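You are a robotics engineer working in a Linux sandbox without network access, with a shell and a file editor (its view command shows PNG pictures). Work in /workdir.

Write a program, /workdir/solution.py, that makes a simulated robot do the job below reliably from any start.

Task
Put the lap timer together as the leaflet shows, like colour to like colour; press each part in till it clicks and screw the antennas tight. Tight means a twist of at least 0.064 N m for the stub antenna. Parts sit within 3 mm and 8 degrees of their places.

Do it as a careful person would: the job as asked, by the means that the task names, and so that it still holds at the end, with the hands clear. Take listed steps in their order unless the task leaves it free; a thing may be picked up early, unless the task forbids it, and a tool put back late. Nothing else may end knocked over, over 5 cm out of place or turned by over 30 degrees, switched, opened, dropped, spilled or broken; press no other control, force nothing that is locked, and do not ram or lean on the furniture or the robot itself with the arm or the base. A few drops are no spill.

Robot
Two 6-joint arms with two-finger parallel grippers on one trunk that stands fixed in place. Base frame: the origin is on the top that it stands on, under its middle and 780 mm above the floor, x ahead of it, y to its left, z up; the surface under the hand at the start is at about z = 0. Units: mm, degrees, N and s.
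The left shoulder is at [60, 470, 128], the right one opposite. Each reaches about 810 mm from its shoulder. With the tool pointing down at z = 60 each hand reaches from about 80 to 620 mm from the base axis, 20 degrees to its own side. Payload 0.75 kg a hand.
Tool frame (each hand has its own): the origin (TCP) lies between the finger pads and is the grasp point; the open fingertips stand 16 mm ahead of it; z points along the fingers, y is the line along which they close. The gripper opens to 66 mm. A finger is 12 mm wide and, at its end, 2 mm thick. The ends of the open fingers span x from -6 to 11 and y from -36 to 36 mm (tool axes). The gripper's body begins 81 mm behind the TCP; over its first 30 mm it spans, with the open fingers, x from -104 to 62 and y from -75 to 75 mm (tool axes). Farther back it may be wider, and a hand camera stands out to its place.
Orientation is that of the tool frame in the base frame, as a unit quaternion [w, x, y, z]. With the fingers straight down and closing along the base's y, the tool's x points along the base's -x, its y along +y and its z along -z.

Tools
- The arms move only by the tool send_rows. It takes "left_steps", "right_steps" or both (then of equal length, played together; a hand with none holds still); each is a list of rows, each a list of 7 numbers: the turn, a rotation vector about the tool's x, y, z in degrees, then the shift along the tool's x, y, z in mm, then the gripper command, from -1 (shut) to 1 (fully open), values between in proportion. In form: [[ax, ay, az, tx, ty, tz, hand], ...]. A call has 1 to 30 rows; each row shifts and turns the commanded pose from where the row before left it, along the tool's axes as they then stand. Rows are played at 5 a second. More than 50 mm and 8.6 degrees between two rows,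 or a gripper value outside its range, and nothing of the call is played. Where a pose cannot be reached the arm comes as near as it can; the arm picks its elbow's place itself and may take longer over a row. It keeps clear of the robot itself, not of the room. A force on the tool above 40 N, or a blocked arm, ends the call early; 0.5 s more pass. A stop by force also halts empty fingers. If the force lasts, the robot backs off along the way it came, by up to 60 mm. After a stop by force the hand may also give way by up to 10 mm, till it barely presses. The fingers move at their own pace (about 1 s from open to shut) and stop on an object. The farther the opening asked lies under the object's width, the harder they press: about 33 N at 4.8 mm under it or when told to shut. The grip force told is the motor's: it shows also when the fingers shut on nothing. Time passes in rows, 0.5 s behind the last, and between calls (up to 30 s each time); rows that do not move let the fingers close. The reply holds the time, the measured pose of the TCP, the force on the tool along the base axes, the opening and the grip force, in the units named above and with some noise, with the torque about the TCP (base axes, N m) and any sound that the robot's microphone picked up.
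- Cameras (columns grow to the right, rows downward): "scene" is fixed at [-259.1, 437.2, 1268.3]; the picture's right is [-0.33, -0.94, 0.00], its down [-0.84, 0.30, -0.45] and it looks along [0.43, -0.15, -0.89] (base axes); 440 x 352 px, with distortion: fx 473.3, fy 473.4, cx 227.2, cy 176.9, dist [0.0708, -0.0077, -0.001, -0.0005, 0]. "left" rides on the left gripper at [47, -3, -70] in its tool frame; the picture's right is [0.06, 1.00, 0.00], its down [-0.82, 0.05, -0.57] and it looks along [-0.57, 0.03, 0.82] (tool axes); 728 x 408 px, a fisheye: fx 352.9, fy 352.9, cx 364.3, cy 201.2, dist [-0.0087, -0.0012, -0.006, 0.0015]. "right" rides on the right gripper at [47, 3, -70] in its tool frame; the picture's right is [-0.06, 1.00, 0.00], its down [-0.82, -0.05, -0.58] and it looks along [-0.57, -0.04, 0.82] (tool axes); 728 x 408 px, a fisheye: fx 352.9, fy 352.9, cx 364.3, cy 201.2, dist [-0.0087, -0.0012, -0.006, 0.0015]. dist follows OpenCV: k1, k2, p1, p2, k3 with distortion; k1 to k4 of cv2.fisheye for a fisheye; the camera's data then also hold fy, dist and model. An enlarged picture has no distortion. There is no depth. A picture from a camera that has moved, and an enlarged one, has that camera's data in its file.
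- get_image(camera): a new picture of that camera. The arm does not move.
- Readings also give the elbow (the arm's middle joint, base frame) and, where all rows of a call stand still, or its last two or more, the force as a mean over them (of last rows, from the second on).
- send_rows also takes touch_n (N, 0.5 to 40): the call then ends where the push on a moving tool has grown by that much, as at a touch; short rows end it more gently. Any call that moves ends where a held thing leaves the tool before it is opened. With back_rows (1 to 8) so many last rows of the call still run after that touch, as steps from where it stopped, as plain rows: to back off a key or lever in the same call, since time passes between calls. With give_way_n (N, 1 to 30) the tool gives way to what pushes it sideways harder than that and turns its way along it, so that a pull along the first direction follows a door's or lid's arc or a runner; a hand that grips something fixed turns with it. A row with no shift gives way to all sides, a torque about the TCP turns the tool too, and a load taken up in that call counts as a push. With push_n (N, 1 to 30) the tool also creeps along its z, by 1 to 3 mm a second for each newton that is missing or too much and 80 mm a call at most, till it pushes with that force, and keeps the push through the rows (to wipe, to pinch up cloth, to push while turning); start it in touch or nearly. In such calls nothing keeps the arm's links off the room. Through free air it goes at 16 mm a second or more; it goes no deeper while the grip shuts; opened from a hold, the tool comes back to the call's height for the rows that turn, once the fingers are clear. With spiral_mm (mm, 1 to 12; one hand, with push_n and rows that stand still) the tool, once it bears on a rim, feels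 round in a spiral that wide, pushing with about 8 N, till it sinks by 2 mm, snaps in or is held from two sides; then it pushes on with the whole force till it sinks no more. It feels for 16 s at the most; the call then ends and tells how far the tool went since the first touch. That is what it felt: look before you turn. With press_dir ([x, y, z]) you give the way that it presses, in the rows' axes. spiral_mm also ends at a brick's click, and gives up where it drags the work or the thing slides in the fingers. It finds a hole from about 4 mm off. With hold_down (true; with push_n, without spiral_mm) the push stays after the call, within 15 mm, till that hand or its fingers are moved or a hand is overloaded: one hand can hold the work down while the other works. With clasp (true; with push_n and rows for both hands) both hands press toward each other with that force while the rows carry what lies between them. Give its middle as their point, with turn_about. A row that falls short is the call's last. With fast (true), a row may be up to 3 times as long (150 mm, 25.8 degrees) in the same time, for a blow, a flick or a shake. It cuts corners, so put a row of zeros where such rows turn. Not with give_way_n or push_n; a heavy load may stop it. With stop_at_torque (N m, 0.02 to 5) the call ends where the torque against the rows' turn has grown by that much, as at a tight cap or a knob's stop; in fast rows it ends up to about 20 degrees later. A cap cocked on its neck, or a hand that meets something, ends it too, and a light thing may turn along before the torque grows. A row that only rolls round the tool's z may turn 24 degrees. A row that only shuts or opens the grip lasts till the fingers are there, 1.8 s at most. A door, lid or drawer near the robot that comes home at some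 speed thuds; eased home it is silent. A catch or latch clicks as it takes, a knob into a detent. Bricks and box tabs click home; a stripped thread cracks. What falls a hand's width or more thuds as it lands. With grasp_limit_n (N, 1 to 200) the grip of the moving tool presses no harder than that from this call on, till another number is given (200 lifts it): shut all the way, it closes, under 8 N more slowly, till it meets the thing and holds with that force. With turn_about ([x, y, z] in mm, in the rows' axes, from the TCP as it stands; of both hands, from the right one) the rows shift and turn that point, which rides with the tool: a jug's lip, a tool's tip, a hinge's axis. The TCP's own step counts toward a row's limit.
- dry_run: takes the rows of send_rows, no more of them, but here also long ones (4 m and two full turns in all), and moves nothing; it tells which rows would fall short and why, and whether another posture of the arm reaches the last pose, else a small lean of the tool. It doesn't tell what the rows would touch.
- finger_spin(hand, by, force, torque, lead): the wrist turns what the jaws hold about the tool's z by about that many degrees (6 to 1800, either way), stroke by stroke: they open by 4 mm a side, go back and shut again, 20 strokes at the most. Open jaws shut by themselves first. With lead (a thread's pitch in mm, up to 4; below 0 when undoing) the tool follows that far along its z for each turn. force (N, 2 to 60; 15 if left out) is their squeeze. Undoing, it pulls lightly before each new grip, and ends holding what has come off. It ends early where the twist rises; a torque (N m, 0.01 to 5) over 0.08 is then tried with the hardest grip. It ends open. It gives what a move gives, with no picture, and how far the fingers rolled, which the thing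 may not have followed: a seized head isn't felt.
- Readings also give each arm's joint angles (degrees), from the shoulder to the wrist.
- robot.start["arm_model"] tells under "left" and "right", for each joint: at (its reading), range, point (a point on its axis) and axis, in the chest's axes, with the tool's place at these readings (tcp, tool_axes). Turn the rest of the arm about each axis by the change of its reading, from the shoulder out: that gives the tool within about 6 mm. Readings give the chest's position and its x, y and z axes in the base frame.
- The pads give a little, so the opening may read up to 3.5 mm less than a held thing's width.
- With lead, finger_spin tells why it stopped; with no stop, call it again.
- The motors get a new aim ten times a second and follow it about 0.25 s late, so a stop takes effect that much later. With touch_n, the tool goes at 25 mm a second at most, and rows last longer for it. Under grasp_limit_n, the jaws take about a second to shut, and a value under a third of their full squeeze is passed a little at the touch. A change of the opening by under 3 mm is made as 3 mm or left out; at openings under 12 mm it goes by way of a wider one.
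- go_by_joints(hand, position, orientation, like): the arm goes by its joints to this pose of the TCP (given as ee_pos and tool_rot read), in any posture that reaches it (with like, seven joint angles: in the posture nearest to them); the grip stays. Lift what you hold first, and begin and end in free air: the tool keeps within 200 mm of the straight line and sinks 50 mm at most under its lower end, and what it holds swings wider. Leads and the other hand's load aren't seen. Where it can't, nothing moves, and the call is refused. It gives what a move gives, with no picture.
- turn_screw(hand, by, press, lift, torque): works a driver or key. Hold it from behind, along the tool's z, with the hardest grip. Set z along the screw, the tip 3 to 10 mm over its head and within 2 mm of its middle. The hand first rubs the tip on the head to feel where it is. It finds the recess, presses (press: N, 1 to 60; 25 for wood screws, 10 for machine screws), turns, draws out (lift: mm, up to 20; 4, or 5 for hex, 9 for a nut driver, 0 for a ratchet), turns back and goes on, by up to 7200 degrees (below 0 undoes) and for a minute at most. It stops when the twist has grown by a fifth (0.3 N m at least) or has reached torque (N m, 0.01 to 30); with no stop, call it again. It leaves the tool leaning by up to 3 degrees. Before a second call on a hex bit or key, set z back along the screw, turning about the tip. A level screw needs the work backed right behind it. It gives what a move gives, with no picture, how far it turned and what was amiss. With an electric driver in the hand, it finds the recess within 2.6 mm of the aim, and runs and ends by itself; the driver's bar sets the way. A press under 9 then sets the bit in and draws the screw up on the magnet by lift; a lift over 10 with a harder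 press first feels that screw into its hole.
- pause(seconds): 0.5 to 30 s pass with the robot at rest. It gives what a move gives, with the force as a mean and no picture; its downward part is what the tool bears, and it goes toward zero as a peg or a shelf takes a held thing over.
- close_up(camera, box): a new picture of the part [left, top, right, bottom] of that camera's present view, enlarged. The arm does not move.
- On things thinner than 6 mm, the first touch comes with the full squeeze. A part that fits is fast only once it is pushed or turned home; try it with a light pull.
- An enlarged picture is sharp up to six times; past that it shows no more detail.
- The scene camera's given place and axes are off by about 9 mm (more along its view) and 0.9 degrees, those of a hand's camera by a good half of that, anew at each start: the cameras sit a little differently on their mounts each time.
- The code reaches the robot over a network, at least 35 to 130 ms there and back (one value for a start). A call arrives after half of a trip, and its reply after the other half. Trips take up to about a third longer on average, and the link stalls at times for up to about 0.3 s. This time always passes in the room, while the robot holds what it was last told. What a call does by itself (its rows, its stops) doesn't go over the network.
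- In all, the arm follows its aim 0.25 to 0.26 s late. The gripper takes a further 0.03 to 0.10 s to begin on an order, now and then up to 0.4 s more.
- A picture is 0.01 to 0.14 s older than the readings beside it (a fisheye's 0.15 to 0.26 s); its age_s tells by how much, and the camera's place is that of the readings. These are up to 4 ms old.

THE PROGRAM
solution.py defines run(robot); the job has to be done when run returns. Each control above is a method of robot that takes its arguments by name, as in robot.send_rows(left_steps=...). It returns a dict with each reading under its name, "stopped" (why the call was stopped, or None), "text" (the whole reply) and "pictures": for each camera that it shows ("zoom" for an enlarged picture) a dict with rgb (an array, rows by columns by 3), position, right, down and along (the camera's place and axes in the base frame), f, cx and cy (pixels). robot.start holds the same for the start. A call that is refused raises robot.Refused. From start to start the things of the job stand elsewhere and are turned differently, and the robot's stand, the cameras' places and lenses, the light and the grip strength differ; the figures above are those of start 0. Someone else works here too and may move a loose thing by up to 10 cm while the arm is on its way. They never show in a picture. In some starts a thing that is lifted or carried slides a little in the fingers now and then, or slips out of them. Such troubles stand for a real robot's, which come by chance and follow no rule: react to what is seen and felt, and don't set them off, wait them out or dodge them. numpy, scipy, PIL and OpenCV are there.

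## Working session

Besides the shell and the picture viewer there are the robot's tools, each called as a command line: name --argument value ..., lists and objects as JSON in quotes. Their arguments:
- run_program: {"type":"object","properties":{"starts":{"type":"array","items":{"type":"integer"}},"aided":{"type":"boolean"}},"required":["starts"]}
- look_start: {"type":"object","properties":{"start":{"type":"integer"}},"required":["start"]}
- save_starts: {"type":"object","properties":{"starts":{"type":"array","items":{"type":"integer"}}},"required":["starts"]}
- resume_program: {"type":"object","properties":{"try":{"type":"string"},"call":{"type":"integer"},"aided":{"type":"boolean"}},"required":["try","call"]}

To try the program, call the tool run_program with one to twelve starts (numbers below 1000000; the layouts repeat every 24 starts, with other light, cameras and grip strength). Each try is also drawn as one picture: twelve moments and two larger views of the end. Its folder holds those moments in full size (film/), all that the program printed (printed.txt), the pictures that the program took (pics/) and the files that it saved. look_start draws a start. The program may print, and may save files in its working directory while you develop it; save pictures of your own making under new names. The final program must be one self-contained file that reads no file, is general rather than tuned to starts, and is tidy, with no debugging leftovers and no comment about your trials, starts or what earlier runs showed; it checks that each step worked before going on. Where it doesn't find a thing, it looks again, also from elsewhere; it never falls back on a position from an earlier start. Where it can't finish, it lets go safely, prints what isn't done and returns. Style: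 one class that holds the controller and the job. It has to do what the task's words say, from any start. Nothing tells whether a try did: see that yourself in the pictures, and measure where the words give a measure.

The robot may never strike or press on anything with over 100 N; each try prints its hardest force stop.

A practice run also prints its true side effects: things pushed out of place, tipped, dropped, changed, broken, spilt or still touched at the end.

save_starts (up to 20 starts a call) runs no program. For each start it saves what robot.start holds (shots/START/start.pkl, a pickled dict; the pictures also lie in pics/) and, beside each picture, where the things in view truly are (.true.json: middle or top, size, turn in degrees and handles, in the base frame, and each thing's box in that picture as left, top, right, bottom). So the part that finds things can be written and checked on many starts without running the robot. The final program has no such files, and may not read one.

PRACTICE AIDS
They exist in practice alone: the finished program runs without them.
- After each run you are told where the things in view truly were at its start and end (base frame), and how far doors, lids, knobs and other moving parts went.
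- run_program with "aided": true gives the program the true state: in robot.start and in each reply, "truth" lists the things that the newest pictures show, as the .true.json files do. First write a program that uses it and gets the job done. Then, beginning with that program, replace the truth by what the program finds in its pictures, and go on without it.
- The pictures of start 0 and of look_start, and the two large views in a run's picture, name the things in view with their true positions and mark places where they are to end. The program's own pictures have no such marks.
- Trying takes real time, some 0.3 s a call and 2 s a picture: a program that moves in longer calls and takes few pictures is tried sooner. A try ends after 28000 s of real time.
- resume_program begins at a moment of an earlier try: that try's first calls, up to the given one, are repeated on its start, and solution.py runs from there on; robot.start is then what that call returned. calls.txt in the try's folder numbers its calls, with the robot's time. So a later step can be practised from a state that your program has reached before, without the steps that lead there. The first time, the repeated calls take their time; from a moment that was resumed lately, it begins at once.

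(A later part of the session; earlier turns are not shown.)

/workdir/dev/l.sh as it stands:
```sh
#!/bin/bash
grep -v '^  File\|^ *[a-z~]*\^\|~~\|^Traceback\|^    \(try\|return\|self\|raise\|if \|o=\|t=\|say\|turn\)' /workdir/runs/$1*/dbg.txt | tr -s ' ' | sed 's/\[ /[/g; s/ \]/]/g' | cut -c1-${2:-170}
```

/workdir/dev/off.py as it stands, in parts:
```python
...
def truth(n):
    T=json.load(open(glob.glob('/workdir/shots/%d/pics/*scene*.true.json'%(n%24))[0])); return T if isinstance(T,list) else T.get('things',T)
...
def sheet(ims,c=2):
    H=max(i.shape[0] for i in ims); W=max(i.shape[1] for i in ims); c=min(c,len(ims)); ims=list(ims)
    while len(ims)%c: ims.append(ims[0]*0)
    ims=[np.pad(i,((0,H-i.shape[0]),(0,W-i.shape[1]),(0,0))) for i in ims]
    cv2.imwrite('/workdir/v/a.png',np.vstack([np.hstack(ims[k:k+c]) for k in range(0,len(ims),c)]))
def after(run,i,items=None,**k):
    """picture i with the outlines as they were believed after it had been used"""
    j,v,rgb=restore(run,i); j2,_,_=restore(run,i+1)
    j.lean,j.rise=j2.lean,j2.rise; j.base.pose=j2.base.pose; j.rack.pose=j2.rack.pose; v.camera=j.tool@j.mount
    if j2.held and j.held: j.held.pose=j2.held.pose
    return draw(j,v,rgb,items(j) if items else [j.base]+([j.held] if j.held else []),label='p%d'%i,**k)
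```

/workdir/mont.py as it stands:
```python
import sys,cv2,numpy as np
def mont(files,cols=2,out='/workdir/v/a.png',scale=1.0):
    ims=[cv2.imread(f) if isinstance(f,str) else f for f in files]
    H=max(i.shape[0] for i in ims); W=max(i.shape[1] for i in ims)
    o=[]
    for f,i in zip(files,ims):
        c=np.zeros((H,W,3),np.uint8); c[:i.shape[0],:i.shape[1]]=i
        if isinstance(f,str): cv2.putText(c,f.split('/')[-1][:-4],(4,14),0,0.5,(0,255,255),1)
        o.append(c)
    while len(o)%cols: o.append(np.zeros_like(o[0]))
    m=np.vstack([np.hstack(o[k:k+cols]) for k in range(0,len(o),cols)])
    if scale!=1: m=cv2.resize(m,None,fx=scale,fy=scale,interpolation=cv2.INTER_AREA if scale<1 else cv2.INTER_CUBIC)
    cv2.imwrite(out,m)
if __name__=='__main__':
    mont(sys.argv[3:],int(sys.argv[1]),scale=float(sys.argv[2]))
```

```bash
cd /workdir/dev; cat dbg.py off.py show.py ed.py x2.py x4.py
```

```text
import pickle,time as _time,traceback
np.set_printoptions(precision=1,suppress=True,linewidth=200)
_KNOWN=('time','left_mean','hardest','stops so','left_ee','left_tool','left_force','left_torque','left_width','left_grip','left_joint ','left_elbow','right','chest','left joints allow')
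_out=open('dbg.txt','w',buffering=1)
def say(*a): print(*a,file=_out)
_wall={}; _t0=_time.time(); _fit=fit; _last=[None]; _all=[]
def fit(*a,**k):
    _last[0]=_fit(*a,**k); _all.append(_last[0]); return _last[0]
class Spy:
    def __init__(s,r): s.r=r; s.start=r.start; s.Refused=r.Refused; s.n=0; s.pic=None
    def __getattr__(s,k):
        def f(**kw):
            s.n+=1; t=_time.time(); o=getattr(s.r,k)(**kw); _wall[k]=_wall.get(k,0)+_time.time()-t
            if k=='close_up': s.pic=o['pictures']['zoom']
            elif k not in('dry_run','get_image'):
                e=[l for l in o['text'].split('\n') if not l.startswith(_KNOWN)]
                if e: say('   ! call',s.n,str(e).replace('; the commanded pose is now the measured one','').replace('the left tool went since the first touch','went').replace(' (left hand)','').replace("the force on the tool changed by as much as was asked; the commanded pose now lies on the row's line, as far along as the tool got",'touch').replace('it sank and bears again, or is held from two sides','sank'))
            return o
        return f
class D(LapTimerJob):
    def __init__(s,robot,run=None,call=0):
        import os
        s.log=[]; s.touch=False; spy=Spy(robot)
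        if run:
            p='/workdir/runs/'+run+'/start.pkl'
            spy.start=pickle.load(open(p if os.path.exists(p) else '/workdir/shots/%s/start.pkl'%run.split('start')[1],'rb'))
        pickle.dump(dict(spy.start),open('start.pkl','wb'))
        super().__init__(spy)
        if run: s.take_readings(robot.start); s.resume(run,call)
    def state(s,t=''):
        r=s.reply; say('  ',t,'#%d'%s.robot.n,'t',r['time'],'tool',twist(s.tool@DOWN),'F',r.get('left_mean force',r['left_force']),'T',r['left_torque'],'w',r['left_width'],'elb',r['left_elbow'][1])
    def look(s,box=NEAR):
        v=super().look(box); p=dict(s.robot.pic); p['rgb']=cv2.imencode('.jpg',p['rgb'][...,::-1],[1,97])[1]
        s.log.append(dict(pic=p,hold=s.hold,call=s.robot.n,read=s.read,lean=s.lean,rise=s.rise,mount=s.mount,gain=s.gain,width=s.width,q=s.reply['left_joint angles'],
            things=[(t.name,s.pose_of(t),'hand' if t.on is s.hand else t.on and t.on.name) for t in [s.base,s.rack,*s.parts,*s.room]]))
        return v
    def calibrate_mount(s):
        o=super().calibrate_mount(); say('mount %.2f'%_last[0].score,twist(s.mount@inv(s.nominal_mount))); return o
    def locate(s,v,h,*a,**k):
        del _all[:]; o=super().locate(v,h,*a,**k); say('    p%d'%(len(s.log)-1),h.name,'%.2f %d'%(o,_last[0].count),twist(h.pose)[[0,1,5]],'lean',s.lean[:2],'rise %.1f'%s.rise,'' if len(_all)==1 else 'multi %.2f'%_all[0].score,'' if o>0.4 else 'FAILED'); return o
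    def seek(s,v,i):
        t=_time.time(); o=super().seek(v,i); say('    p%d seek'%(len(s.log)-1),i.name,'%.2f'%o[0],None if o[1] is None else twist(o[1]),'%.0fs'%(_time.time()-t)); return o
    def sight(s,p,*a):
        s.rf=[]
        try: super().sight(p,*a)
        finally: say('    p%d sight'%(len(s.log)-1),' '.join('%.2f/%d'%(f.score,f.count) for f in s.rf[:1]+sorted(s.rf[1:],key=lambda f:-f.score)[:1]),None if p.pose is None else twist(p.pose))
    rf=[]
    def refit(s,*a):
        f=super().refit(*a); s.rf.append(f); return f
    def check_hold(s,v):
        h=s.hold; del _all[:]; o=super().check_hold(v); s.hs='%.2f %.2f/%d'%(_all[0].score,max(f.score for f in _all),len(_all))+(' SLID'+str(twist(inv(PINCH)@s.hold@inv(h)@PINCH)) if s.hold is not h else '')
        if not o: say('       held',s.hs,'FAILED')
        return o
    def check_seat(s,p):
        o=super().check_seat(p); say('    seat %.2f %d'%(_last[0].score,_last[0].count),twist(p.pose),'off %.1f'%o); return o
    def stroke(s,*a):
        o=super().stroke(*a); say('    stroke',a[1:],'%.0f'%o[0],o[1],'w',s.sw,'T',s.st,twist(s.tool@DOWN)[:5]); return o
    def roll(s,*a,**k):
        o=super().roll(*a,**k); s.st=s.reply['left_torque']; s.sw=s.width; return o
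    def move(s,g,*a,**k):
        if k.get('touching') and not s.touch: say('      peck from',(inv(s.mouth())@s.pose_of(s.held))[:3,3],'#%d'%s.robot.n)
        s.touch=k.get('touching')
        r0,q0,sl,J=s.read,s.reply['left_joint angles'],s.slack.copy(),s.jacobian(); s.sent=[]
        super().move(g,*a,**k); s.moves.append(dict(call=s.robot.n,r0=r0,r1=s.read,q0=q0,q1=s.reply['left_joint angles'],slack=sl,J=J,goal=s.within_reach(s.levelled(g,-1)),touch=bool(s.touch),F=s.reply['left_force'],held=s.held and s.held.name)); s.forces.append((s.reply['left_force'][2],bool(s.touch),s.robot.n))
        if s.bears() and not s.touch: say('      BEARS',s.reply['left_force'],'#%d'%s.robot.n)
    forces=[]; moves=[]
    def reach_round(s,p,g):
        try: super().reach_round(p,g)
        finally:
            if p.pose is not None: say('    reached',twist(inv(s.tool)@s.pose_of(p)@g)[:3])
    def press_home(s,p):
        say('PRESS HOME'); super().press_home(p)
    def set_down(s):
        say('SET DOWN'); super().set_down()
    def gauge(s,*a,**k):
        o=super().gauge(*a,**k); h=s.held; say('       held',s.hs,twist(DOWN@h.pose),'miss',(inv(s.mouth())@s.pose_of(h))[:3,3],'h %.1f'%o[1]); return o
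    def choose_grip(s,p,*a,**k):
        t=_time.time(); g=super().choose_grip(p,*a,**k); say('   grip cost %.0f'%g.cost,'SHOVE %d'%g.shove[1,3] if not g.opening else 'DETOUR' if g.detour else '','tool',twist(s.pose_of(p)@g.open@DOWN),'open',g.opening,'%.1fs'%(_time.time()-t)); return g
    def travel(s,g,*a,**k):
        t=_time.time(); o=super().travel(g,*a,**k); s.state('travelled %.0fs'%(_time.time()-t)); return o
    def set_grip(s,w,force=200):
        super().set_grip(w,force)
        if w==0 and force==200: s.state('grip'); 
    def push(s,*a,**k):
        s.state('before'); o=super().push(*a,**k); s.state('pushed'); return o
    def install(s,p):
        say('=====',p.name,'#%d'%s.robot.n,'p%d'%len(s.log))
        try: return super().install(p)
        except RuntimeError as e: say('TROUBLE',e); raise
    def survey(s):
        super().survey(); say('room',[twist(t.pose)[[0,1,5]] for t in s.room[1:]])
    def truth(s,name):
        return [(t['centre'],t['yaw'],t['tilt'],t['foot_top_z']) for t in s.robot.get_image(camera='left').get('truth',[]) if name in t['name']]
    def go(s,f):
        try: f()
        except Exception: say(traceback.format_exc()); print(traceback.format_exc()[-150:])
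        finally: pickle.dump(s.log,open('log.pkl','wb')); pickle.dump(s.moves,open('moves.pkl','wb')); say('FZ',np.percentile([f[0] for f in s.forces if not f[1]] or [0],(0,1,50,95,99,100))); say('WALL %.0f'%(_time.time()-_t0),{k:round(v) for k,v in _wall.items()},'cpu %.0f'%_time.process_time(),'calls',s.robot.n,'pics',len(s.log),'t',s.reply['time'])
    def resume(s,run,call):
        log=pickle.load(open('/workdir/runs/'+run+'/log.pkl','rb')); k=max(i for i,l in enumerate(log) if l['call']<=call); l=log[k]; n=log[min(k+1,len(log)-1)]
        s.robot.n=call; s.lean,s.rise,s.mount,s.gain,s.hold=n['lean'],n['rise'],l['mount'],l['gain'],n['hold']; s.levels=[(s.read,s.lean,s.rise)]
        s.room+=[wall(),leaflet()]; now=s.read; s.read=n['read']
        for it,(name,p,on) in zip([s.base,s.rack,*s.parts,*s.room],n['things']):
            s.put(it,p,dict(hand=s.hand,base=s.base,rack=s.rack).get(on) if p is not None else None); it.done=on=='base' and not it.threaded; it.seen_close=p
        s.read=now; s.grip=-1.0 if s.held else s.width/33-1
"""offline harness: replays recorded survey pictures"""
import sys,pickle,json,glob,time
sys.path.insert(0,'/workdir')
from mont import mont
exec(''.join(open('/workdir/dev/'+f).read() for f in('p1_vision.py','p2_models.py','p3_job.py')))
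np.set_printoptions(precision=1,suppress=True,linewidth=170)
def truth(n):
    T=json.load(open(glob.glob('/workdir/shots/%d/pics/*scene*.true.json'%(n%24))[0])); return T if isinstance(T,list) else T.get('things',T)
def picture(l): return dict(rgb=l['rgb'],right=l['told'][:3,0],down=l['told'][:3,1],along=l['told'][:3,2],position=l['told'][:3,3],f=l['f'],cx=l['centre'][0],cy=l['centre'][1])
class Fake:
    def __init__(s,n,log): s.start=pickle.load(open('/workdir/shots/%d/start.pkl'%n,'rb')); s.log=log; s.queue=[]
    def close_up(s,camera,box): return dict(pictures=dict(zoom=picture(s.log[s.queue.pop(0)])))
def overlay(view,rgb,items,box=None,s=1,gain=1.3):
    x,y,w,h=box or (0,0,*view.size)
    im=cv2.resize(cv2.convertScaleAbs(rgb[y:y+h,x:x+w,::-1],alpha=gain),None,fx=s,fy=s,interpolation=cv2.INTER_CUBIC)
    for k,(M,p) in enumerate(items):
        m=outline(view,M,p,[t for i,t in enumerate(items) if i!=k])
        for q in (project(view,apply(p,m.points))-(x,y)+0.5)*s-0.5: cv2.circle(im,(int(q[0]*8),int(q[1]*8)),6,(255,255,0),-1,cv2.LINE_AA,3)
    return im
_logs={}
def getlog(run):
    if run not in _logs: _logs[run]=pickle.load(open(glob.glob('/workdir/runs/'+run+'*/log.pkl')[0],'rb'))
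    return _logs[run]
def restore(run,i,state=None):
    """job, view, rgb as they were at look i (things as believed at look `state`)"""
    log=getlog(run); l=log[i]; j=LapTimerJob(Fake(0,[]))
    j.read,j.lean,j.rise,j.mount,j.gain,j.width=l['read'],l['lean'],l['rise'],l['mount'],l['gain'],l['width']
    j.hold=l.get('hold'); j.levels=[(j.read,j.lean,j.rise)]; j.reply=dict(j.reply); j.reply['left_joint angles']=l['q']
    T=log[i if state is None else state]['things']; items=[j.base,j.rack,*j.parts,*j.room]
    if len(T)>len(items): j.room+=[wall(),leaflet()]; items=[j.base,j.rack,*j.parts,*j.room]
    for it,(n,p,on) in zip(items,T):
        on=dict(hand=j.hand,base=j.base,rack=j.rack).get(on)
        j.put(it,p,on if p is not None else None); it.seen_close=p
    rgb=np.ascontiguousarray(cv2.imdecode(l['pic']['rgb'],1)[...,::-1]); v=make_view(dict(l['pic'],rgb=rgb),j.gain)
    v.camera,v.fingers=j.tool@j.mount,shape(finger_solids(j.width)); return j,v,rgb
def draw(j,v,rgb,items,box=None,s=1,gain=1.3,label=''):
    x,y,w,h=box or (0,0,*v.size)
    im=cv2.resize(cv2.convertScaleAbs(rgb[y:y+h,x:x+w,::-1],alpha=gain),None,fx=s,fy=s,interpolation=cv2.INTER_CUBIC if s>=1 else cv2.INTER_AREA)
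    for it in items:
        p=inv(v.camera)@j.pose_of(it); m=outline(v,j.whole(it),p,j.backdrop(v,it)); px=project(v,apply(p,m.points))
        if not len(px): continue
        o,st=match(v,m,px,2)
        for q,good in zip((px-(x,y)+0.5)*s-0.5,(st>0.5)&(abs(o)<1.5)): cv2.circle(im,(int(q[0]*8),int(q[1]*8)),6,(255,255,0) if good else (255,0,255),-1,cv2.LINE_AA,3)
    cv2.putText(im,label,(3,14),0,0.5,(0,255,255),1); return im
def sheet(ims,c=2):
    H=max(i.shape[0] for i in ims); W=max(i.shape[1] for i in ims); c=min(c,len(ims)); ims=list(ims)
    while len(ims)%c: ims.append(ims[0]*0)
    ims=[np.pad(i,((0,H-i.shape[0]),(0,W-i.shape[1]),(0,0))) for i in ims]
    cv2.imwrite('/workdir/v/a.png',np.vstack([np.hstack(ims[k:k+c]) for k in range(0,len(ims),c)]))
def after(run,i,items=None,**k):
    """picture i with the outlines as they were believed after it had been used"""
    j,v,rgb=restore(run,i); j2,_,_=restore(run,i+1)
    j.lean,j.rise=j2.lean,j2.rise; j.base.pose=j2.base.pose; j.rack.pose=j2.rack.pose; v.camera=j.tool@j.mount
    if j2.held and j.held: j.held.pose=j2.held.pose
    return draw(j,v,rgb,items(j) if items else [j.base]+([j.held] if j.held else []),label='p%d'%i,**k)
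"""show.py RUN p1 p2 ... [-s scale] [-c cols] [-b x y w h] [-raw]: logged looks with the believed outlines (state at the next look)"""
from off import *
import argparse
A=argparse.ArgumentParser(); A.add_argument('run'); A.add_argument('p',type=int,nargs='+'); A.add_argument('-s',type=float,default=0.5); A.add_argument('-c',type=int,default=4)
A.add_argument('-b',type=int,nargs=4); A.add_argument('-raw',action='store_true'); a=A.parse_args()
log=pickle.load(open(glob.glob('/workdir/runs/'+a.run+'*/log.pkl')[0],'rb'))
ims=[]
for i in a.p:
    l=log[i]; rgb=cv2.imdecode(l['pic']['rgb'],1)[...,::-1]
    x,y,w,h=a.b or (0,0,rgb.shape[1],rgb.shape[0])
    im=cv2.resize(cv2.convertScaleAbs(rgb[y:y+h,x:x+w,::-1],alpha=1.3),None,fx=a.s,fy=a.s,interpolation=cv2.INTER_AREA if a.s<1 else cv2.INTER_CUBIC)
    if not a.raw:
        for pts,col in l.get('drawn',[]):
            for q in (pts-(x,y)+0.5)*a.s-0.5: cv2.circle(im,(int(q[0]*8),int(q[1]*8)),4,col,-1,cv2.LINE_AA,3)
    cv2.putText(im,'p%d'%i,(3,14),0,0.5,(0,255,255),1); ims.append(im)
H=max(i.shape[0] for i in ims); W=max(i.shape[1] for i in ims)
while len(ims)%min(a.c,len(ims)): ims.append(ims[0]*0)
ims=[np.pad(i,((0,H-i.shape[0]),(0,W-i.shape[1]),(0,0))) for i in ims]; c=min(a.c,len(ims))
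cv2.imwrite('/workdir/v/a.png',np.vstack([np.hstack(ims[k:k+c]) for k in range(0,len(ims),c)])); print(rgb.shape)
def sub(f,a,b):
    s=open(f).read(); assert s.count(a)==1,(a,s.count(a)); open(f,'w').write(s.replace(a,b))
def method(name,text,f='p3_job.py'):
    """replace a whole method (or function when text is not indented)"""
    import re
    s=open(f).read(); ind='    ' if text.startswith('    ') or not text else ''
    m=re.search(r'^'+ind+r'def '+name+r'\(.*?(?=\n\n+'+ind+r'[^ \n]|\n\n\n|\Z)',s,re.S|re.M); assert m,name
    open(f,'w').write(s[:m.start()]+text.rstrip('\n')+s[m.end():] if text else s[:m.start()]+s[m.end()+2:])
def run(robot):
    j=D(robot); j.go(j.run)
def run(robot):
    j=D(robot,'026_start3',417)
    def f():
        for part in j.parts:
            if not part.done: j.install(part)
    j.go(f)
```

```bash
cd /workdir/dev; ./l.sh 042_start37 200 | awk '/===== beeper/{f=1} f' | head -150
```

```text
===== beeper #170 p47
 grip cost 71 tool [148.9 -13.3 24.7 6.4 23.7 -29.7] open 42 1.6s
 travelled 6s #171 t 242.5 tool [183.7 -32.2 108.9 6.6 22.1 -29.5] F [-3.39, 9.33, -1.09] T [-0.17, -0.16, 0.06] w 41.9 elb 205.0
 p47 base 0.40 118 [293. 293.6 0.4] lean [-1. -0.8] rise 2.6 multi 0.40 FAILED
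 p47 seek base 0.38 [295.5 290.5 -0.5 0.6 0.2 1.3] 3s
 p47 rack 0.66 311 [289.7 76.7 0.1] lean [-1. -0.7] rise 3.5 
 p48 seek beeper 0.99 [149.1 -11.5 -3. 1.4 3.5 -0.2] 0s
 grip cost 24 tool [153.7 -12.2 22.3 1.4 15.5 -0.1] open 42 0.5s
 travelled 4s #174 t 248.4 tool [173.9 -13.5 93.2 2.5 16.3 -0.] F [4.15, -11.41, -0.7] T [0.15, 0.16, -0.08] w 41.9 elb 255.0
 p49 sight 0.96/168 [149.8 -11.1 -0.6 1.4 3.2 -0.3]
 p50 sight 0.82/190 0.08/190 [150.2 -10.9 -0.8 1.4 3.1 -0.3]
 p51 sight 0.11/254 0.15/256 None
TROUBLE the beeper is not where it was
===== beeper #182 p52
 travelled 5s #184 t 259.8 tool [203.2 -9.4 203. -5.6 13.7 -34.6] F [-2.08, 5.04, -3.31] T [-0.16, -0.14, 0.08] w 65.9 elb 265.8
 p52 base 0.77 261 [294.2 292.9 0.5] lean [-1.2 -0.6] rise 3.8 
 p52 rack 0.66 475 [288.5 77.2 0.1] lean [-1.4 -0.7] rise 3.8 
 p52 seek beeper 0.81 [106.6 75.1 0.2 -0.3 -0.6 -0.3] 1s
 grip cost 70 tool [111.3 75.2 25. -0.2 23.4 -0.3] open 42 0.8s
 travelled 6s #186 t 265.1 tool [144.8 76.3 98.4 0. 23.6 -1.] F [3.46, -7.74, -1.32] T [0.19, 0.02, -0.18] w 41.9 elb 329.0
 p53 base 1.00 0 [294.2 292.9 0.5] lean [-1.2 -0.9] rise 2.8 
 p53 rack 0.84 605 [289.3 76.6 -0.2] lean [-1.5 -0.8] rise 6.0 
 p54 seek beeper 1.00 [104.8 76.6 1.5 0.2 5.1 0.1] 1s
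 grip cost 77 tool [111.2 74. 25.7 5.2 28.5 -29.7] open 42 1.3s
 travelled 4s #189 t 268.8 tool [150.2 56.5 109.3 3.9 27.8 -28.9] F [-2.39, 5.82, -0.32] T [-0.09, 0.08, 0.04] w 41.9 elb 287.0
 p55 sight 1.00/165 [105. 76.7 1.2 0.5 5.4 0.1]
 p56 sight 0.98/201 [105.8 76.7 1.9 0.5 5.4 0.1]
 p57 sight 0.96/254 [105.9 76.9 2.6 0.5 5.3 0.1]
 p58 sight 0.95/250 [105.9 76.9 2.8 0.5 5.3 0.1]
 reached [-0.3 0. -1.2]
 grip #202 t 282.1 tool [111.8 75. 26.9 5.1 28.7 -29.7] F [2.57, -7.95, -0.87] T [0.18, 0.09, -0.05] w 20.5 elb 274.0
 travelled 12s #206 t 290.5 tool [279.2 158.8 84. 28.4 10.9 -132.3] F [-0.46, -0.78, 2.69] T [0.14, 0.11, 0.11] w 20.5 elb 342.8
 p59 base 0.80 358 [293.3 294.1 0.3] lean [-1.8 0.] rise 1.2 
 held 0.91 0.91/5 [6.4 -0.1 -23.9 -6.3 -23.5 29.6] miss [-0.9 -80.7 39.1] h 39.1
 p60 base 0.82 305 [292.9 294.1 0.4] lean [-1.3 -0.] rise 0.7 
 held 1.00 1.00/1 [6.4 -0.1 -23.9 -6.3 -23.5 29.6] miss [-1.5 0.1 29.5] h 29.5
 p61 base 0.84 277 [293. 294.3 0.3] lean [-1.1 -0.] rise 0.8 
 held 1.00 1.00/1 [6.4 -0.1 -23.9 -6.3 -23.5 29.6] miss [-1.4 -0.6 13.9] h 13.9
 p62 base 0.83 259 [293.4 294.4 0.3] lean [-1.1 -0.] rise 0.7 
 held 0.84 0.84/5 [6.4 -0.2 -23.9 -6.3 -23.5 29.6] miss [-2.4 -1.5 5.4] h 5.4
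 peck from [1. 0.7 0.8] #223
 p63 base 0.77 239 [293.3 294.5 0.3] lean [-1.1 -0.] rise 0.7 
 held 0.96 0.96/1 [6.4 -0.1 -23.9 -6.3 -23.5 29.6] miss [-1.3 2.4 0.5] h 0.5
 peck from [-0.3 -0.9 2.6] #231
 p64 base 0.82 261 [293.3 294.4 0.3] lean [-1.1 0.] rise 0.4 
 held 0.81 0.81/5 [6.4 -0.1 -23.9 -6.3 -23.5 29.6] miss [-2.2 -1.1 0.2] h 0.2
 peck from [0.7 -0.5 1.5] #238
 p65 base 0.82 251 [293.4 294.3 0.2] lean [-1.1 -0.1] rise 0.6 
 held 0.96 0.96/1 [6.4 -0.1 -23.9 -6.3 -23.5 29.6] miss [-0.8 -0.9 -0.1] h -0.1
 peck from [-2.2 0.4 0.9] #246
 p66 base 0.83 235 [293.2 294.3 0.3] lean [-1.1 -0.1] rise 0.7 
 held 0.97 0.97/1 [6.4 -0.1 -23.9 -6.3 -23.5 29.6] miss [-3.5 0.8 0.3] h 0.3
 peck from [0.1 0.5 1.2] #251
 p67 base 0.82 251 [293.3 294.4 0.3] lean [-1.1 -0.] rise 0.6 
 held 0.83 0.83/1 [6.4 -0.1 -23.9 -6.3 -23.5 29.6] miss [-2.6 0.6 0.2] h 0.2
 peck from [0.1 -1. 1.4] #257
 p68 base 0.82 253 [293.5 294.3 0.3] lean [-1.1 0.] rise 0.6 
 held 0.76 0.76/1 [6.4 -0.1 -23.9 -6.3 -23.5 29.6] miss [-2. -0.3 0.] h 0.0
 peck from [2.3 -0.1 1.6] #265
 p69 base 0.80 236 [293.2 294.4 0.3] lean [-1.1 -0.1] rise 0.6 
 held 0.86 0.86/1 [6.4 -0.1 -23.9 -6.3 -23.5 29.6] miss [-0.2 1.3 0.] h 0.0
 peck from [-0.7 -1.1 1.8] #271
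 p70 base 0.81 254 [293. 294.2 0.3] lean [-1.1 -0.] rise 0.6 
 held 1.00 1.00/1 [6.9 -0.1 -23.6 -6.2 -23.3 29.6] miss [-2.5 -0.7 0.1] h 0.1
 peck from [0.9 -0.7 1.5] #279
 p71 base 0.79 259 [293.3 294.4 0.3] lean [-1.1 -0.] rise 0.7 
 held 0.79 0.79/1 [6.4 -0.1 -23.9 -6.3 -23.5 29.6] miss [-1.2 -0.1 -0.] h -0.0
 peck from [-1. 1. 1.7] #286
 p72 base 0.80 230 [293.1 294.3 0.3] lean [-1.1 -0.] rise 0.7 
 held 0.89 0.89/5 [6.8 -0.2 -23.7 -6.2 -23.3 29.6] miss [-3.9 2.1 0.2] h 0.2
TROUBLE the beeper did not go into its place
===== beeper #289 p73
 travelled 6s #292 t 392.4 tool [277.4 161.1 86.4 30.5 8.1 -147.3] F [-0.16, -0.62, 2.5] T [0.17, 0.08, 0.1] w 20.5 elb 362.1
 p73 base 0.80 318 [293.2 294.4 0.2] lean [-1.8 0.1] rise 1.3 
 held 0.93 0.93/5 [6.9 -0. -23.4 -6.3 -23.4 29.6] miss [-2.7 -79.7 42.9] h 42.9
 p74 base 0.76 317 [293. 294.3 0.4] lean [-1.2 0.1] rise 0.7 
 held 0.86 0.86/1 [6.9 -0. -23.4 -6.3 -23.4 29.6] miss [-1.6 2.1 28.1] h 28.1
 p75 base 0.79 291 [293.1 294.4 0.4] lean [-1.1 0.1] rise 0.7 
 held 0.85 0.85/5 [7. -0. -23.4 -6.3 -23.4 29.5] miss [-3.1 1.4 11.6] h 11.6
 p76 base 0.81 292 [293.3 294.7 0.4] lean [-1. 0.1] rise 0.6 
 held 0.86 0.86/1 [6.9 -0. -23.4 -6.3 -23.4 29.6] miss [-1.6 0.8 6.9] h 6.9
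 peck from [0.2 0.5 1.5] #306
 p77 base 0.77 283 [293.5 294.4 0.3] lean [-1.1 0.2] rise 0.6 
 held 0.86 0.86/1 [6.9 -0. -23.4 -6.3 -23.4 29.6] miss [-1.7 1.3 0.3] h 0.3
 peck from [-0.3 -0.2 2.] #313
 p78 base 0.77 287 [293.3 294.7 0.3] lean [-1.1 0.1] rise 0.8 
 held 0.85 0.85/5 [7. -0. -23.4 -6.3 -23.5 29.5] miss [-2.7 0.3 0.4] h 0.4
 peck from [1.4 -0.2 2.6] #321
 p79 base 0.76 282 [293.2 294.5 0.4] lean [-1. 0.2] rise 0.7 
 held 0.86 0.86/1 [6.9 -0. -23.4 -6.3 -23.4 29.6] miss [-0.3 2.1 0.4] h 0.4
 peck from [-0.8 -0.2 1.7] #329
 p80 base 0.78 293 [293.2 294.2 0.3] lean [-1. 0.1] rise 0.7 
 held 0.86 0.86/5 [7. -0. -23.4 -6.3 -23.5 29.5] miss [-2.7 1.3 0.4] h 0.4
 peck from [0.6 1.2 2.1] #337
 p81 base 0.78 287 [293.2 294.3 0.3] lean [-1. 0.2] rise 0.7 
 held 0.86 0.86/1 [6.9 -0. -23.4 -6.3 -23.4 29.6] miss [-1.1 2. 0.4] h 0.4
 peck from [0.4 -0.8 2.2] #345
 p82 base 0.76 287 [293.6 294.4 0.1] lean [-1.1 0.1] rise 0.6 
 held 0.86 0.86/1 [6.9 -0. -23.4 -6.3 -23.4 29.6] miss [-1.8 0.2 0.3] h 0.3
 peck from [1.4 0.9 2.5] #353
 p83 base 0.78 281 [293.4 294.3 0.3] lean [-1.1 0.1] rise 0.7 
 held 0.86 0.86/1 [6.9 -0. -23.4 -6.3 -23.4 29.6] miss [-0.2 2.2 0.4] h 0.4
 peck from [-1.3 -0.9 1.] #358
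 p84 base 0.79 289 [293.4 294.4 0.3] lean [-1.1 0.1] rise 0.6 
 held 0.93 0.93/1 [6.9 -0. -23.4 -6.3 -23.4 29.6] miss [-3.8 -0.7 0.5] h 0.5
 peck from [0.8 -1.6 2.] #366
 p85 base 0.81 284 [293.2 294.6 0.3] lean [-1.1 0.1] rise 0.4 
 held 0.86 0.86/1 [6.9 -0. -23.4 -6.3 -23.4 29.6] miss [-0.5 -1.5 0.2] h 0.2
 peck from [-1.2 0.9 1.9] #370
 p86 base 0.78 278 [293.4 294.3 0.4] lean [-1.1 0.2] rise 0.5 
 held 0.82 0.82/1 [6.9 -0. -23.4 -6.3 -23.4 29.6] miss [-2. 2.3 0.4] h 0.4
TROUBLE the beeper did not go into its place
===== beeper #373 p87
 travelled 6s #376 t 491.9 tool [276.6 160.2 84.1 30.5 8. -146.9] F [0.55, -0.34, 2.67] T [0.14, 0.05, 0.12] w 20.5 elb 360.0
 p87 base 0.80 329 [293.6 294.1 0.2] lean [-1.8 0.2] rise 1.4 
 held 0.91 0.91/5 [6.9 -0. -23.3 -6.3 -23.6 29.5] miss [-3.5 -80.4 40.6] h 40.6
 p88 base 0.75 320 [293. 294.4 0.4] lean [-1.2 0.1] rise 0.7 
 held 1.00 1.00/1 [6.9 -0. -23.3 -6.3 -23.6 29.5] miss [-0.9 -0.2 29.5] h 29.5
 p89 base 0.77 299 [293.3 294.6 0.4] lean [-1.1 0.1] rise 0.5 
 held 1.00 1.00/1 [6.9 -0. -23.3 -6.3 -23.6 29.5] miss [-0.9 0.5 15.4] h 15.4
 p90 base 0.78 297 [293.3 294.4 0.3] lean [-1.1 0.2] rise 0.6 
 held 1.00 1.00/1 [6.9 -0. -23.3 -6.3 -23.6 29.5] miss [-2. 1.7 6.4] h 6.4
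 peck from [1.3 -0.9 2.3] #391
 p91 base 0.77 289 [293.3 294.5 0.4] lean [-1. 0.2] rise 0.7 
 held 1.00 1.00/1 [6.9 -0. -23.3 -6.3 -23.6 29.5] miss [-0.5 0.7 0.3] h 0.3
 peck from [0.2 -0.2 1.8] #397
 p92 base 0.76 282 [293.1 294.5 0.4] lean [-1. 0.1] rise 0.5 
 held 1.00 1.00/1 [6.9 -0. -23.3 -6.3 -23.6 29.5] miss [-2.5 1.7 0.6] h 0.6
 peck from [0.8 0.3 1.5] #405
 p93 base 0.75 288 [293.4 294.5 0.3] lean [-1.1 0.1] rise 0.5 
 held 1.00 1.00/1 [6.9 -0. -23.3 -6.3 -23.6 29.5] miss [-1.1 1.5 0.4] h 0.4
 peck from [-1.4 -0.9 1.9] #413
 p94 base 0.82 297 [293.3 294.4 0.3] lean [-1.1 0.1] rise 0.7 
 held 0.90 0.90/5 [6.9 -0.1 -23.3 -6.3 -23.6 29.5] miss [-3.3 1.9 0.5] h 0.5
 peck from [-0.3 0.3 1.6] #420
 p95 base 0.79 287 [293.5 294.5 0.4] lean [-1.1 0.1] rise 0.7 
 held 1.00 1.00/1 [6.9 -0. -23.3 -6.3 -23.6 29.5] miss [-1.9 1.7 0.5] h 0.5
 peck from [-0.4 -0.4 2.3] #428
 p96 base 0.77 291 [293.4 294.4 0.3] lean [-1.1 0.1] rise 0.6 
 held 0.92 0.92/5 [6.9 -0.1 -23.3 -6.3 -23.6 29.5] miss [-2.9 1.4 0.4] h 0.4
 peck from [0.6 0.8 1.4] #436
 p97 base 0.79 282 [293.3 294.3 0.3] lean [-1.1 0.1] rise 0.7 
 held 1.00 1.00/1 [6.9 -0. -23.3 -6.3 -23.6 29.5] miss [-0.4 1.9 0.4] h 0.4
 peck from [-1.5 0.8 0.8] #444
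 p98 base 0.78 298 [293.4 294.4 0.4] lean [-1.1 0.1] rise 0.9 
 held 0.93 0.93/5 [6.9 -0.1 -23.3 -6.3 -23.6 29.5] miss [-3.8 1.7 0.5] h 0.5
 peck from [0.8 -1.1 1.4] #450
 p99 base 0.76 292 [293.3 294.5 0.4] lean [-1.1 0.1] rise 0.5 
 held 1.00 1.00/1 [6.9 -0. -23.3 -6.3 -23.6 29.5] miss [-1. 0.5 0.3] h 0.3
 peck from [-1. 1.1 0.7] #454
```

```bash
cd /workdir/dev; cat > t.py <<'E'
from off import *
R='042_start37'
ims=[after(R,i,gain=2.2,s=1.0) for i in (59,62,63,68)]
print(ims[0].shape)
sheet(ims,2)
E
python3 t.py
```

```text
(728, 728, 3)
```

View /workdir/v/a.png

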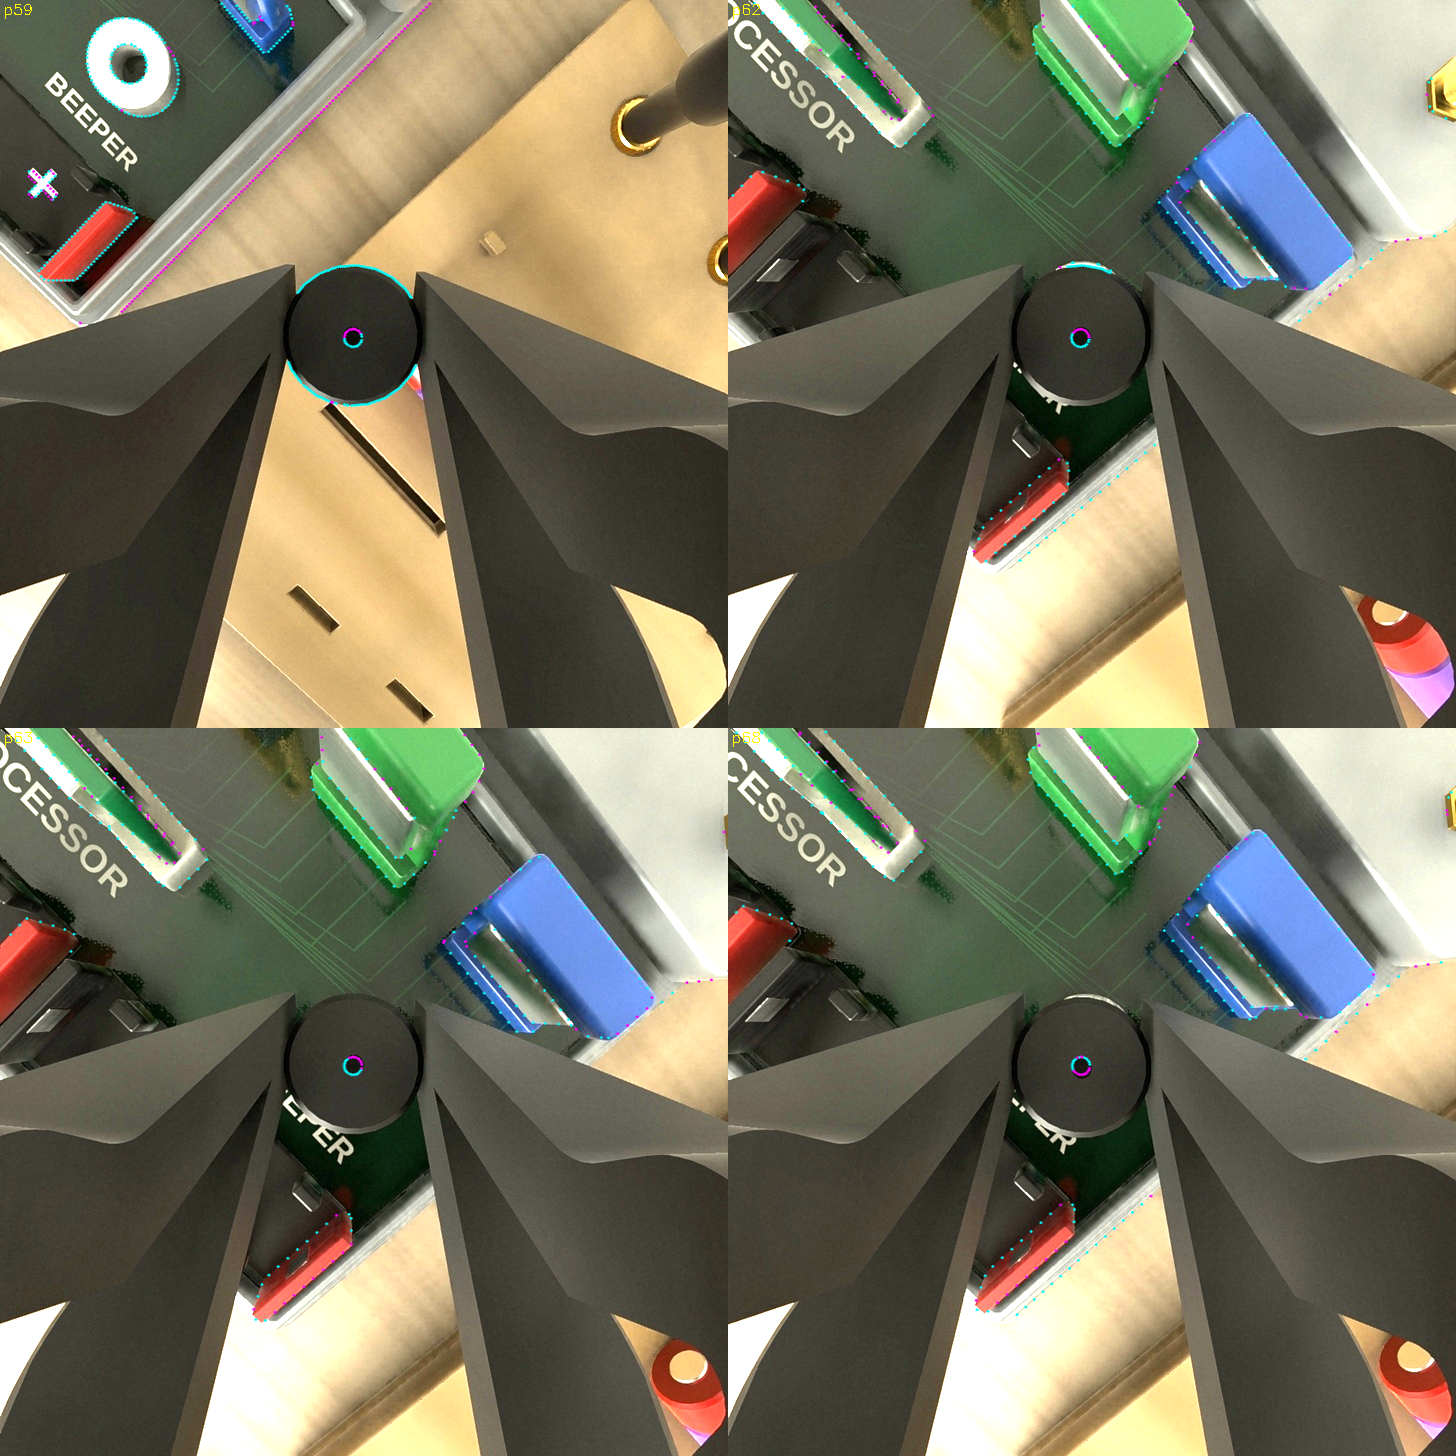

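```bash
cd /workdir/dev; for r in ../runs/042_* ../runs/037_* ../runs/036_*; do echo -n "$(basename $r) "; awk '/^===== /{f=($2=="beeper")} f&&/sight/{s=$0} f&&/  grip #/&&!g{g=1; sub(/.*\[/,"[",s); gsub(/ +/," ",s); printf "%s ",s} f&&/peck from/{n++} f&&/held/{h=$0} /===== cell/&&!d{d=1; sub(/.*held [^[]*/,"",h); gsub(/ +/," ",h); printf "pecks %d last %s",n,h} END{print ""}' $r/dbg.txt; done
```

```text
042_start29 [195.7 363.6 10.2 55.1 78.1 -54.2] pecks 40 last [ -9.2 -0.1 -24. 3.2 25.2 14.8] miss [-1. 1. -3.7] h -3.7
042_start33 [156.6 239. -0.3 0.4 0.9 0.9] pecks 1 last [ -0.6 -0.1 -26.2 -0.3 0. 30. ] miss [-0.3 0.6 -4. ] h -4.0
042_start35 [ 183.8 61.3 10.8 -129.4 0.4 124.3] pecks 24 last [ 9.9 -0.1 -21.2 44.6 -11.9 -144.2] miss [ 0.6 0.8 -4.2] h -4.2
042_start37 [105.9 76.9 2.8 0.5 5.3 0.1] 
042_start39 [410.3 256.3 0.4 0.7 -0.9 0.3] pecks 1 last [ -2.5 -0. -25.7 0.6 0.4 60. ] miss [-0.2 -0.3 -3. ] h -3.0
042_start40 [504.9 76.9 6.1 1.4 0.4 3.7] pecks 5 last [ -9.9 0.1 -26.6 -5.6 23.7 -29.7] miss [-0.8 0.8 -3.8] h -3.8
042_start41 [236.6 15.9 5.3 0.7 1.4 -1.2] pecks 1 last [ -0.6 0. -24.8 0. 0.5 30. ] miss [-0.3 -0.1 -3.1] h -3.1
042_start44 [522.7 22.9 2.1 0.2 0.2 -2.9] pecks 12 last [ -8.2 0. -23.8 0.4 24. -0.1] miss [-1.8 0.6 -2.8] h -2.8
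042_start45 [158.8 236.9 -0.2 0.1 1. 0.3] pecks 2 last [ -0.7 -0. -26. 0.2 0.2 45. ] miss [-0.2 0.1 -3.7] h -3.7
042_start53 [223.8 282.1 0.1 -1.6 -4.4 -0.5] pecks 1 last [ -1.8 -0.1 -25. 1.1 5.4 30. ] miss [-0.5 0.6 -3.3] h -3.3
042_start56 [242. 15. 4.1 -3. -1.3 0.4] pecks 1 last [ -3.7 0.6 -27.4 2.3 4.7 60. ] miss [ 0.1 0.4 -3. ] h -3.0
042_start61 [ 81.3 43.9 3.9 -57.4 18.3 128.6] pecks 8 last [ 9.4 -0. -22.1 -51.6 -6.8 157.4] miss [-0.7 -0.2 -2.9] h -2.9
037_start29 [222.9 281.7 0. -0.1 -4. -0.2] pecks 2 last [ -1.8 -0.1 -25.5 1.2 4.2 30. ] miss [-0.1 0.2 -2.5] h -2.5
037_start33 [157. 238.8 -0.4 0.5 0.9 0.5] pecks 1 last [ -0.9 0. -25.8 0.1 -0.2 30. ] miss [-0.8 0.5 -3.4] h -3.4
037_start35 [ 183.9 61.2 10.4 -129.7 0.5 124.1] pecks 8 last [ 6.3 0.1 -28. -31.6 -8.7 147.1] miss [ 0.1 0.3 -3.3] h -3.3
037_start37 [150.3 -10.6 -0.3 1.3 2.1 0.2] pecks 2 last [ 2.7 -0. -26.8 1.6 -12.1 -14.9] miss [ 0.2 0.2 -4. ] h -4.0
037_start40 [503.6 77.9 2.7 -0.2 0.9 0.2] pecks 7 last [ 4.9 -0. -27.4 -31.4 -8.5 147.1] miss [-0.5 0.3 -4.5] h -4.5
037_start42 [406.9 228.8 -1. 1.5 1.1 -4.9] pecks 2 last [ -2.9 -0. -25.9 1.3 0.5 150. ] miss [-0.1 -0.3 -2.4] h -2.4
037_start53 
037_start56 [240. 18.5 5.6 -0.6 -1.5 1. ] pecks 1 last [ -1.5 0.6 -27.6 0.3 1.5 30. ] miss [ 0.3 0.3 -2.8] h -2.8
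037_start57 [157.7 237.9 -0.1 0.2 0.5 -0.4] pecks 1 last [ -1.3 -0.1 -25.1 -0.2 0.5 30. ] miss [-0.1 0.2 -3.8] h -3.8
037_start61 
037_start68 [522.1 23.6 2. 0.2 -0.3 -0.3] pecks 2 last [ 7.3 0.3 -29.2 37.2 0.2 -176.1] miss [ 0.5 0.4 -2.9] h -2.9
037_start70 [563.1 88.2 -4.4 1.6 0.6 -2.2] pecks 1 last [-14.7 0.2 -27.9 -9.5 35.6 -29. ] miss [ 1.4 -0.2 -2. ] h -2.0
036_start25 [162. -22.9 -1. -0.2 0.6 0.4] pecks 1 last [ 3.1 -0. -24.4 4.7 -11.3 -44.8] miss [ 0.2 -0.5 -2.4]
036_start28 [ 92.9 240.5 -0.5 0.5 0.1 -0. ] pecks 1 last [ 2.8 0. -25.5 1.5 -11.4 -14.9] miss [-0.2 0.4 -3.6]
036_start29 [222.3 281.7 -0. 0.5 0.7 -0.3] pecks 2 last [ -1.3 -0. -25.9 0.1 0.2 30. ] miss [-0.2 -0.1 -2.9]
036_start30 [252.9 176.7 10.1 -75.7 68.4 71.4] pecks 1 last [ 8.6 0. -25.2 55.2 -0. -171.3] miss [-0.1 -0.6 -3.3]
036_start32 [239.5 13.7 7.4 0.6 2.4 -1.3] pecks 2 last [ -1.3 0. -25.7 0. 0.2 45. ] miss [-0. 0.1 -3.8]
036_start33 [156.6 239.1 -0.2 0.5 0.7 0.9] pecks 1 last [ -0.8 0.1 -25.6 -0. -0.1 30. ] miss [-0.8 0.9 -2.2]
036_start34 [157.3 74.7 1.4 -0.2 0.3 0.1] pecks 3 last [ 1.1 0. -25.6 -2.6 -9.9 29.9] miss [ 0.5 -0. -2.4]
036_start35 [ 184.2 61.4 10.8 -131.1 1.4 123. ] 
036_start37 [150.9 -10.9 -0.6 0.8 0.5 0.3] pecks 4 last [ 1.8 -0. -24.6 0. -11.9 0. ] miss [-0.1 -0.4 -2.5]
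036_start40 [502. 76.2 0.7 -5.1 4.9 -2.2] pecks 20 last [ -1.1 0.1 -21.6 -11.3 -3.1 149.6] miss [ 0. -0. -2.8]
036_start42 [406.9 228.9 -1.2 1.1 -0.3 0.3] pecks 1 last [ -2.3 0. -24.8 0.3 0.1 150. ] miss [-0.2 0.2 -4.1]
036_start43 [468.8 45. 1.1 0.9 1. -1.7] pecks 2 last [ -5.6 -0.1 -27.6 3.1 11.8 29.9] miss [-0.6 0. -2.1]
```

```bash
cd /workdir/dev; cat > t.py <<'E'
from off import *
R='042_start37'
ims=[after(R,i,items=lambda j:[j.parts[5]] if j.parts[5].pose is not None else [],gain=2.5,s=2.0,box=(200,200,330,330)) for i in (55,56,57,58)]
sheet(ims,2)
for n in range(24):
    print(n,[(t['centre'],t['tilt'],t['foot_top_z']) for t in truth(n) if 'beeper' in t['name'] or 'buzz' in t['name']])
E
python3 t.py
```

```text
0 [([148.0, -3.0, 11.0], 0, [0.0, 22.0])]
1 [([158.0, -29.0, 11.0], 0, [0.0, 22.0])]
2 [([228.0, 28.0, 16.0], 0, [5.0, 27.0])]
3 [([173.0, 225.0, 11.0], 0, [0.0, 22.0])]
4 [([96.0, 246.0, 11.0], 0, [0.0, 22.0])]
5 [([222.0, 279.0, 11.0], 0, [0.0, 22.0])]
6 [([249.0, 186.0, 11.0], 90, [-3.0, 25.0])]
7 [([422.0, 69.0, 11.0], 0, [0.0, 22.0])]
8 [([240.0, 15.0, 16.0], 0, [5.0, 27.0])]
9 [([165.0, 247.0, 11.0], 0, [0.0, 22.0])]
10 [([155.0, 71.0, 11.0], 0, [0.0, 22.0])]
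11 [([170.0, 61.0, 11.0], 90, [-2.0, 24.0])]
12 [([493.0, 49.0, 11.0], 0, [0.0, 22.0])]
13 [([150.0, -13.0, 11.0], 0, [0.0, 22.0])]
14 [([147.0, 84.0, 11.0], 0, [0.0, 22.0])]
15 [([411.0, 256.0, 11.0], 0, [0.0, 22.0])]
16 [([501.0, 73.0, 11.0], 0, [0.0, 22.0])]
17 [([240.0, 15.0, 16.0], 0, [5.0, 27.0])]
18 [([410.0, 228.0, 11.0], 0, [0.0, 22.0])]
19 [([470.0, 43.0, 11.0], 0, [0.0, 22.0])]
20 [([526.0, 30.0, 11.0], 0, [0.0, 22.0])]
21 [([154.0, 234.0, 11.0], 0, [0.0, 22.0])]
22 [([564.0, 86.0, 11.0], 0, [0.0, 22.0])]
23 [([201.0, 23.0, 16.0], 0, [5.0, 27.0])]
```

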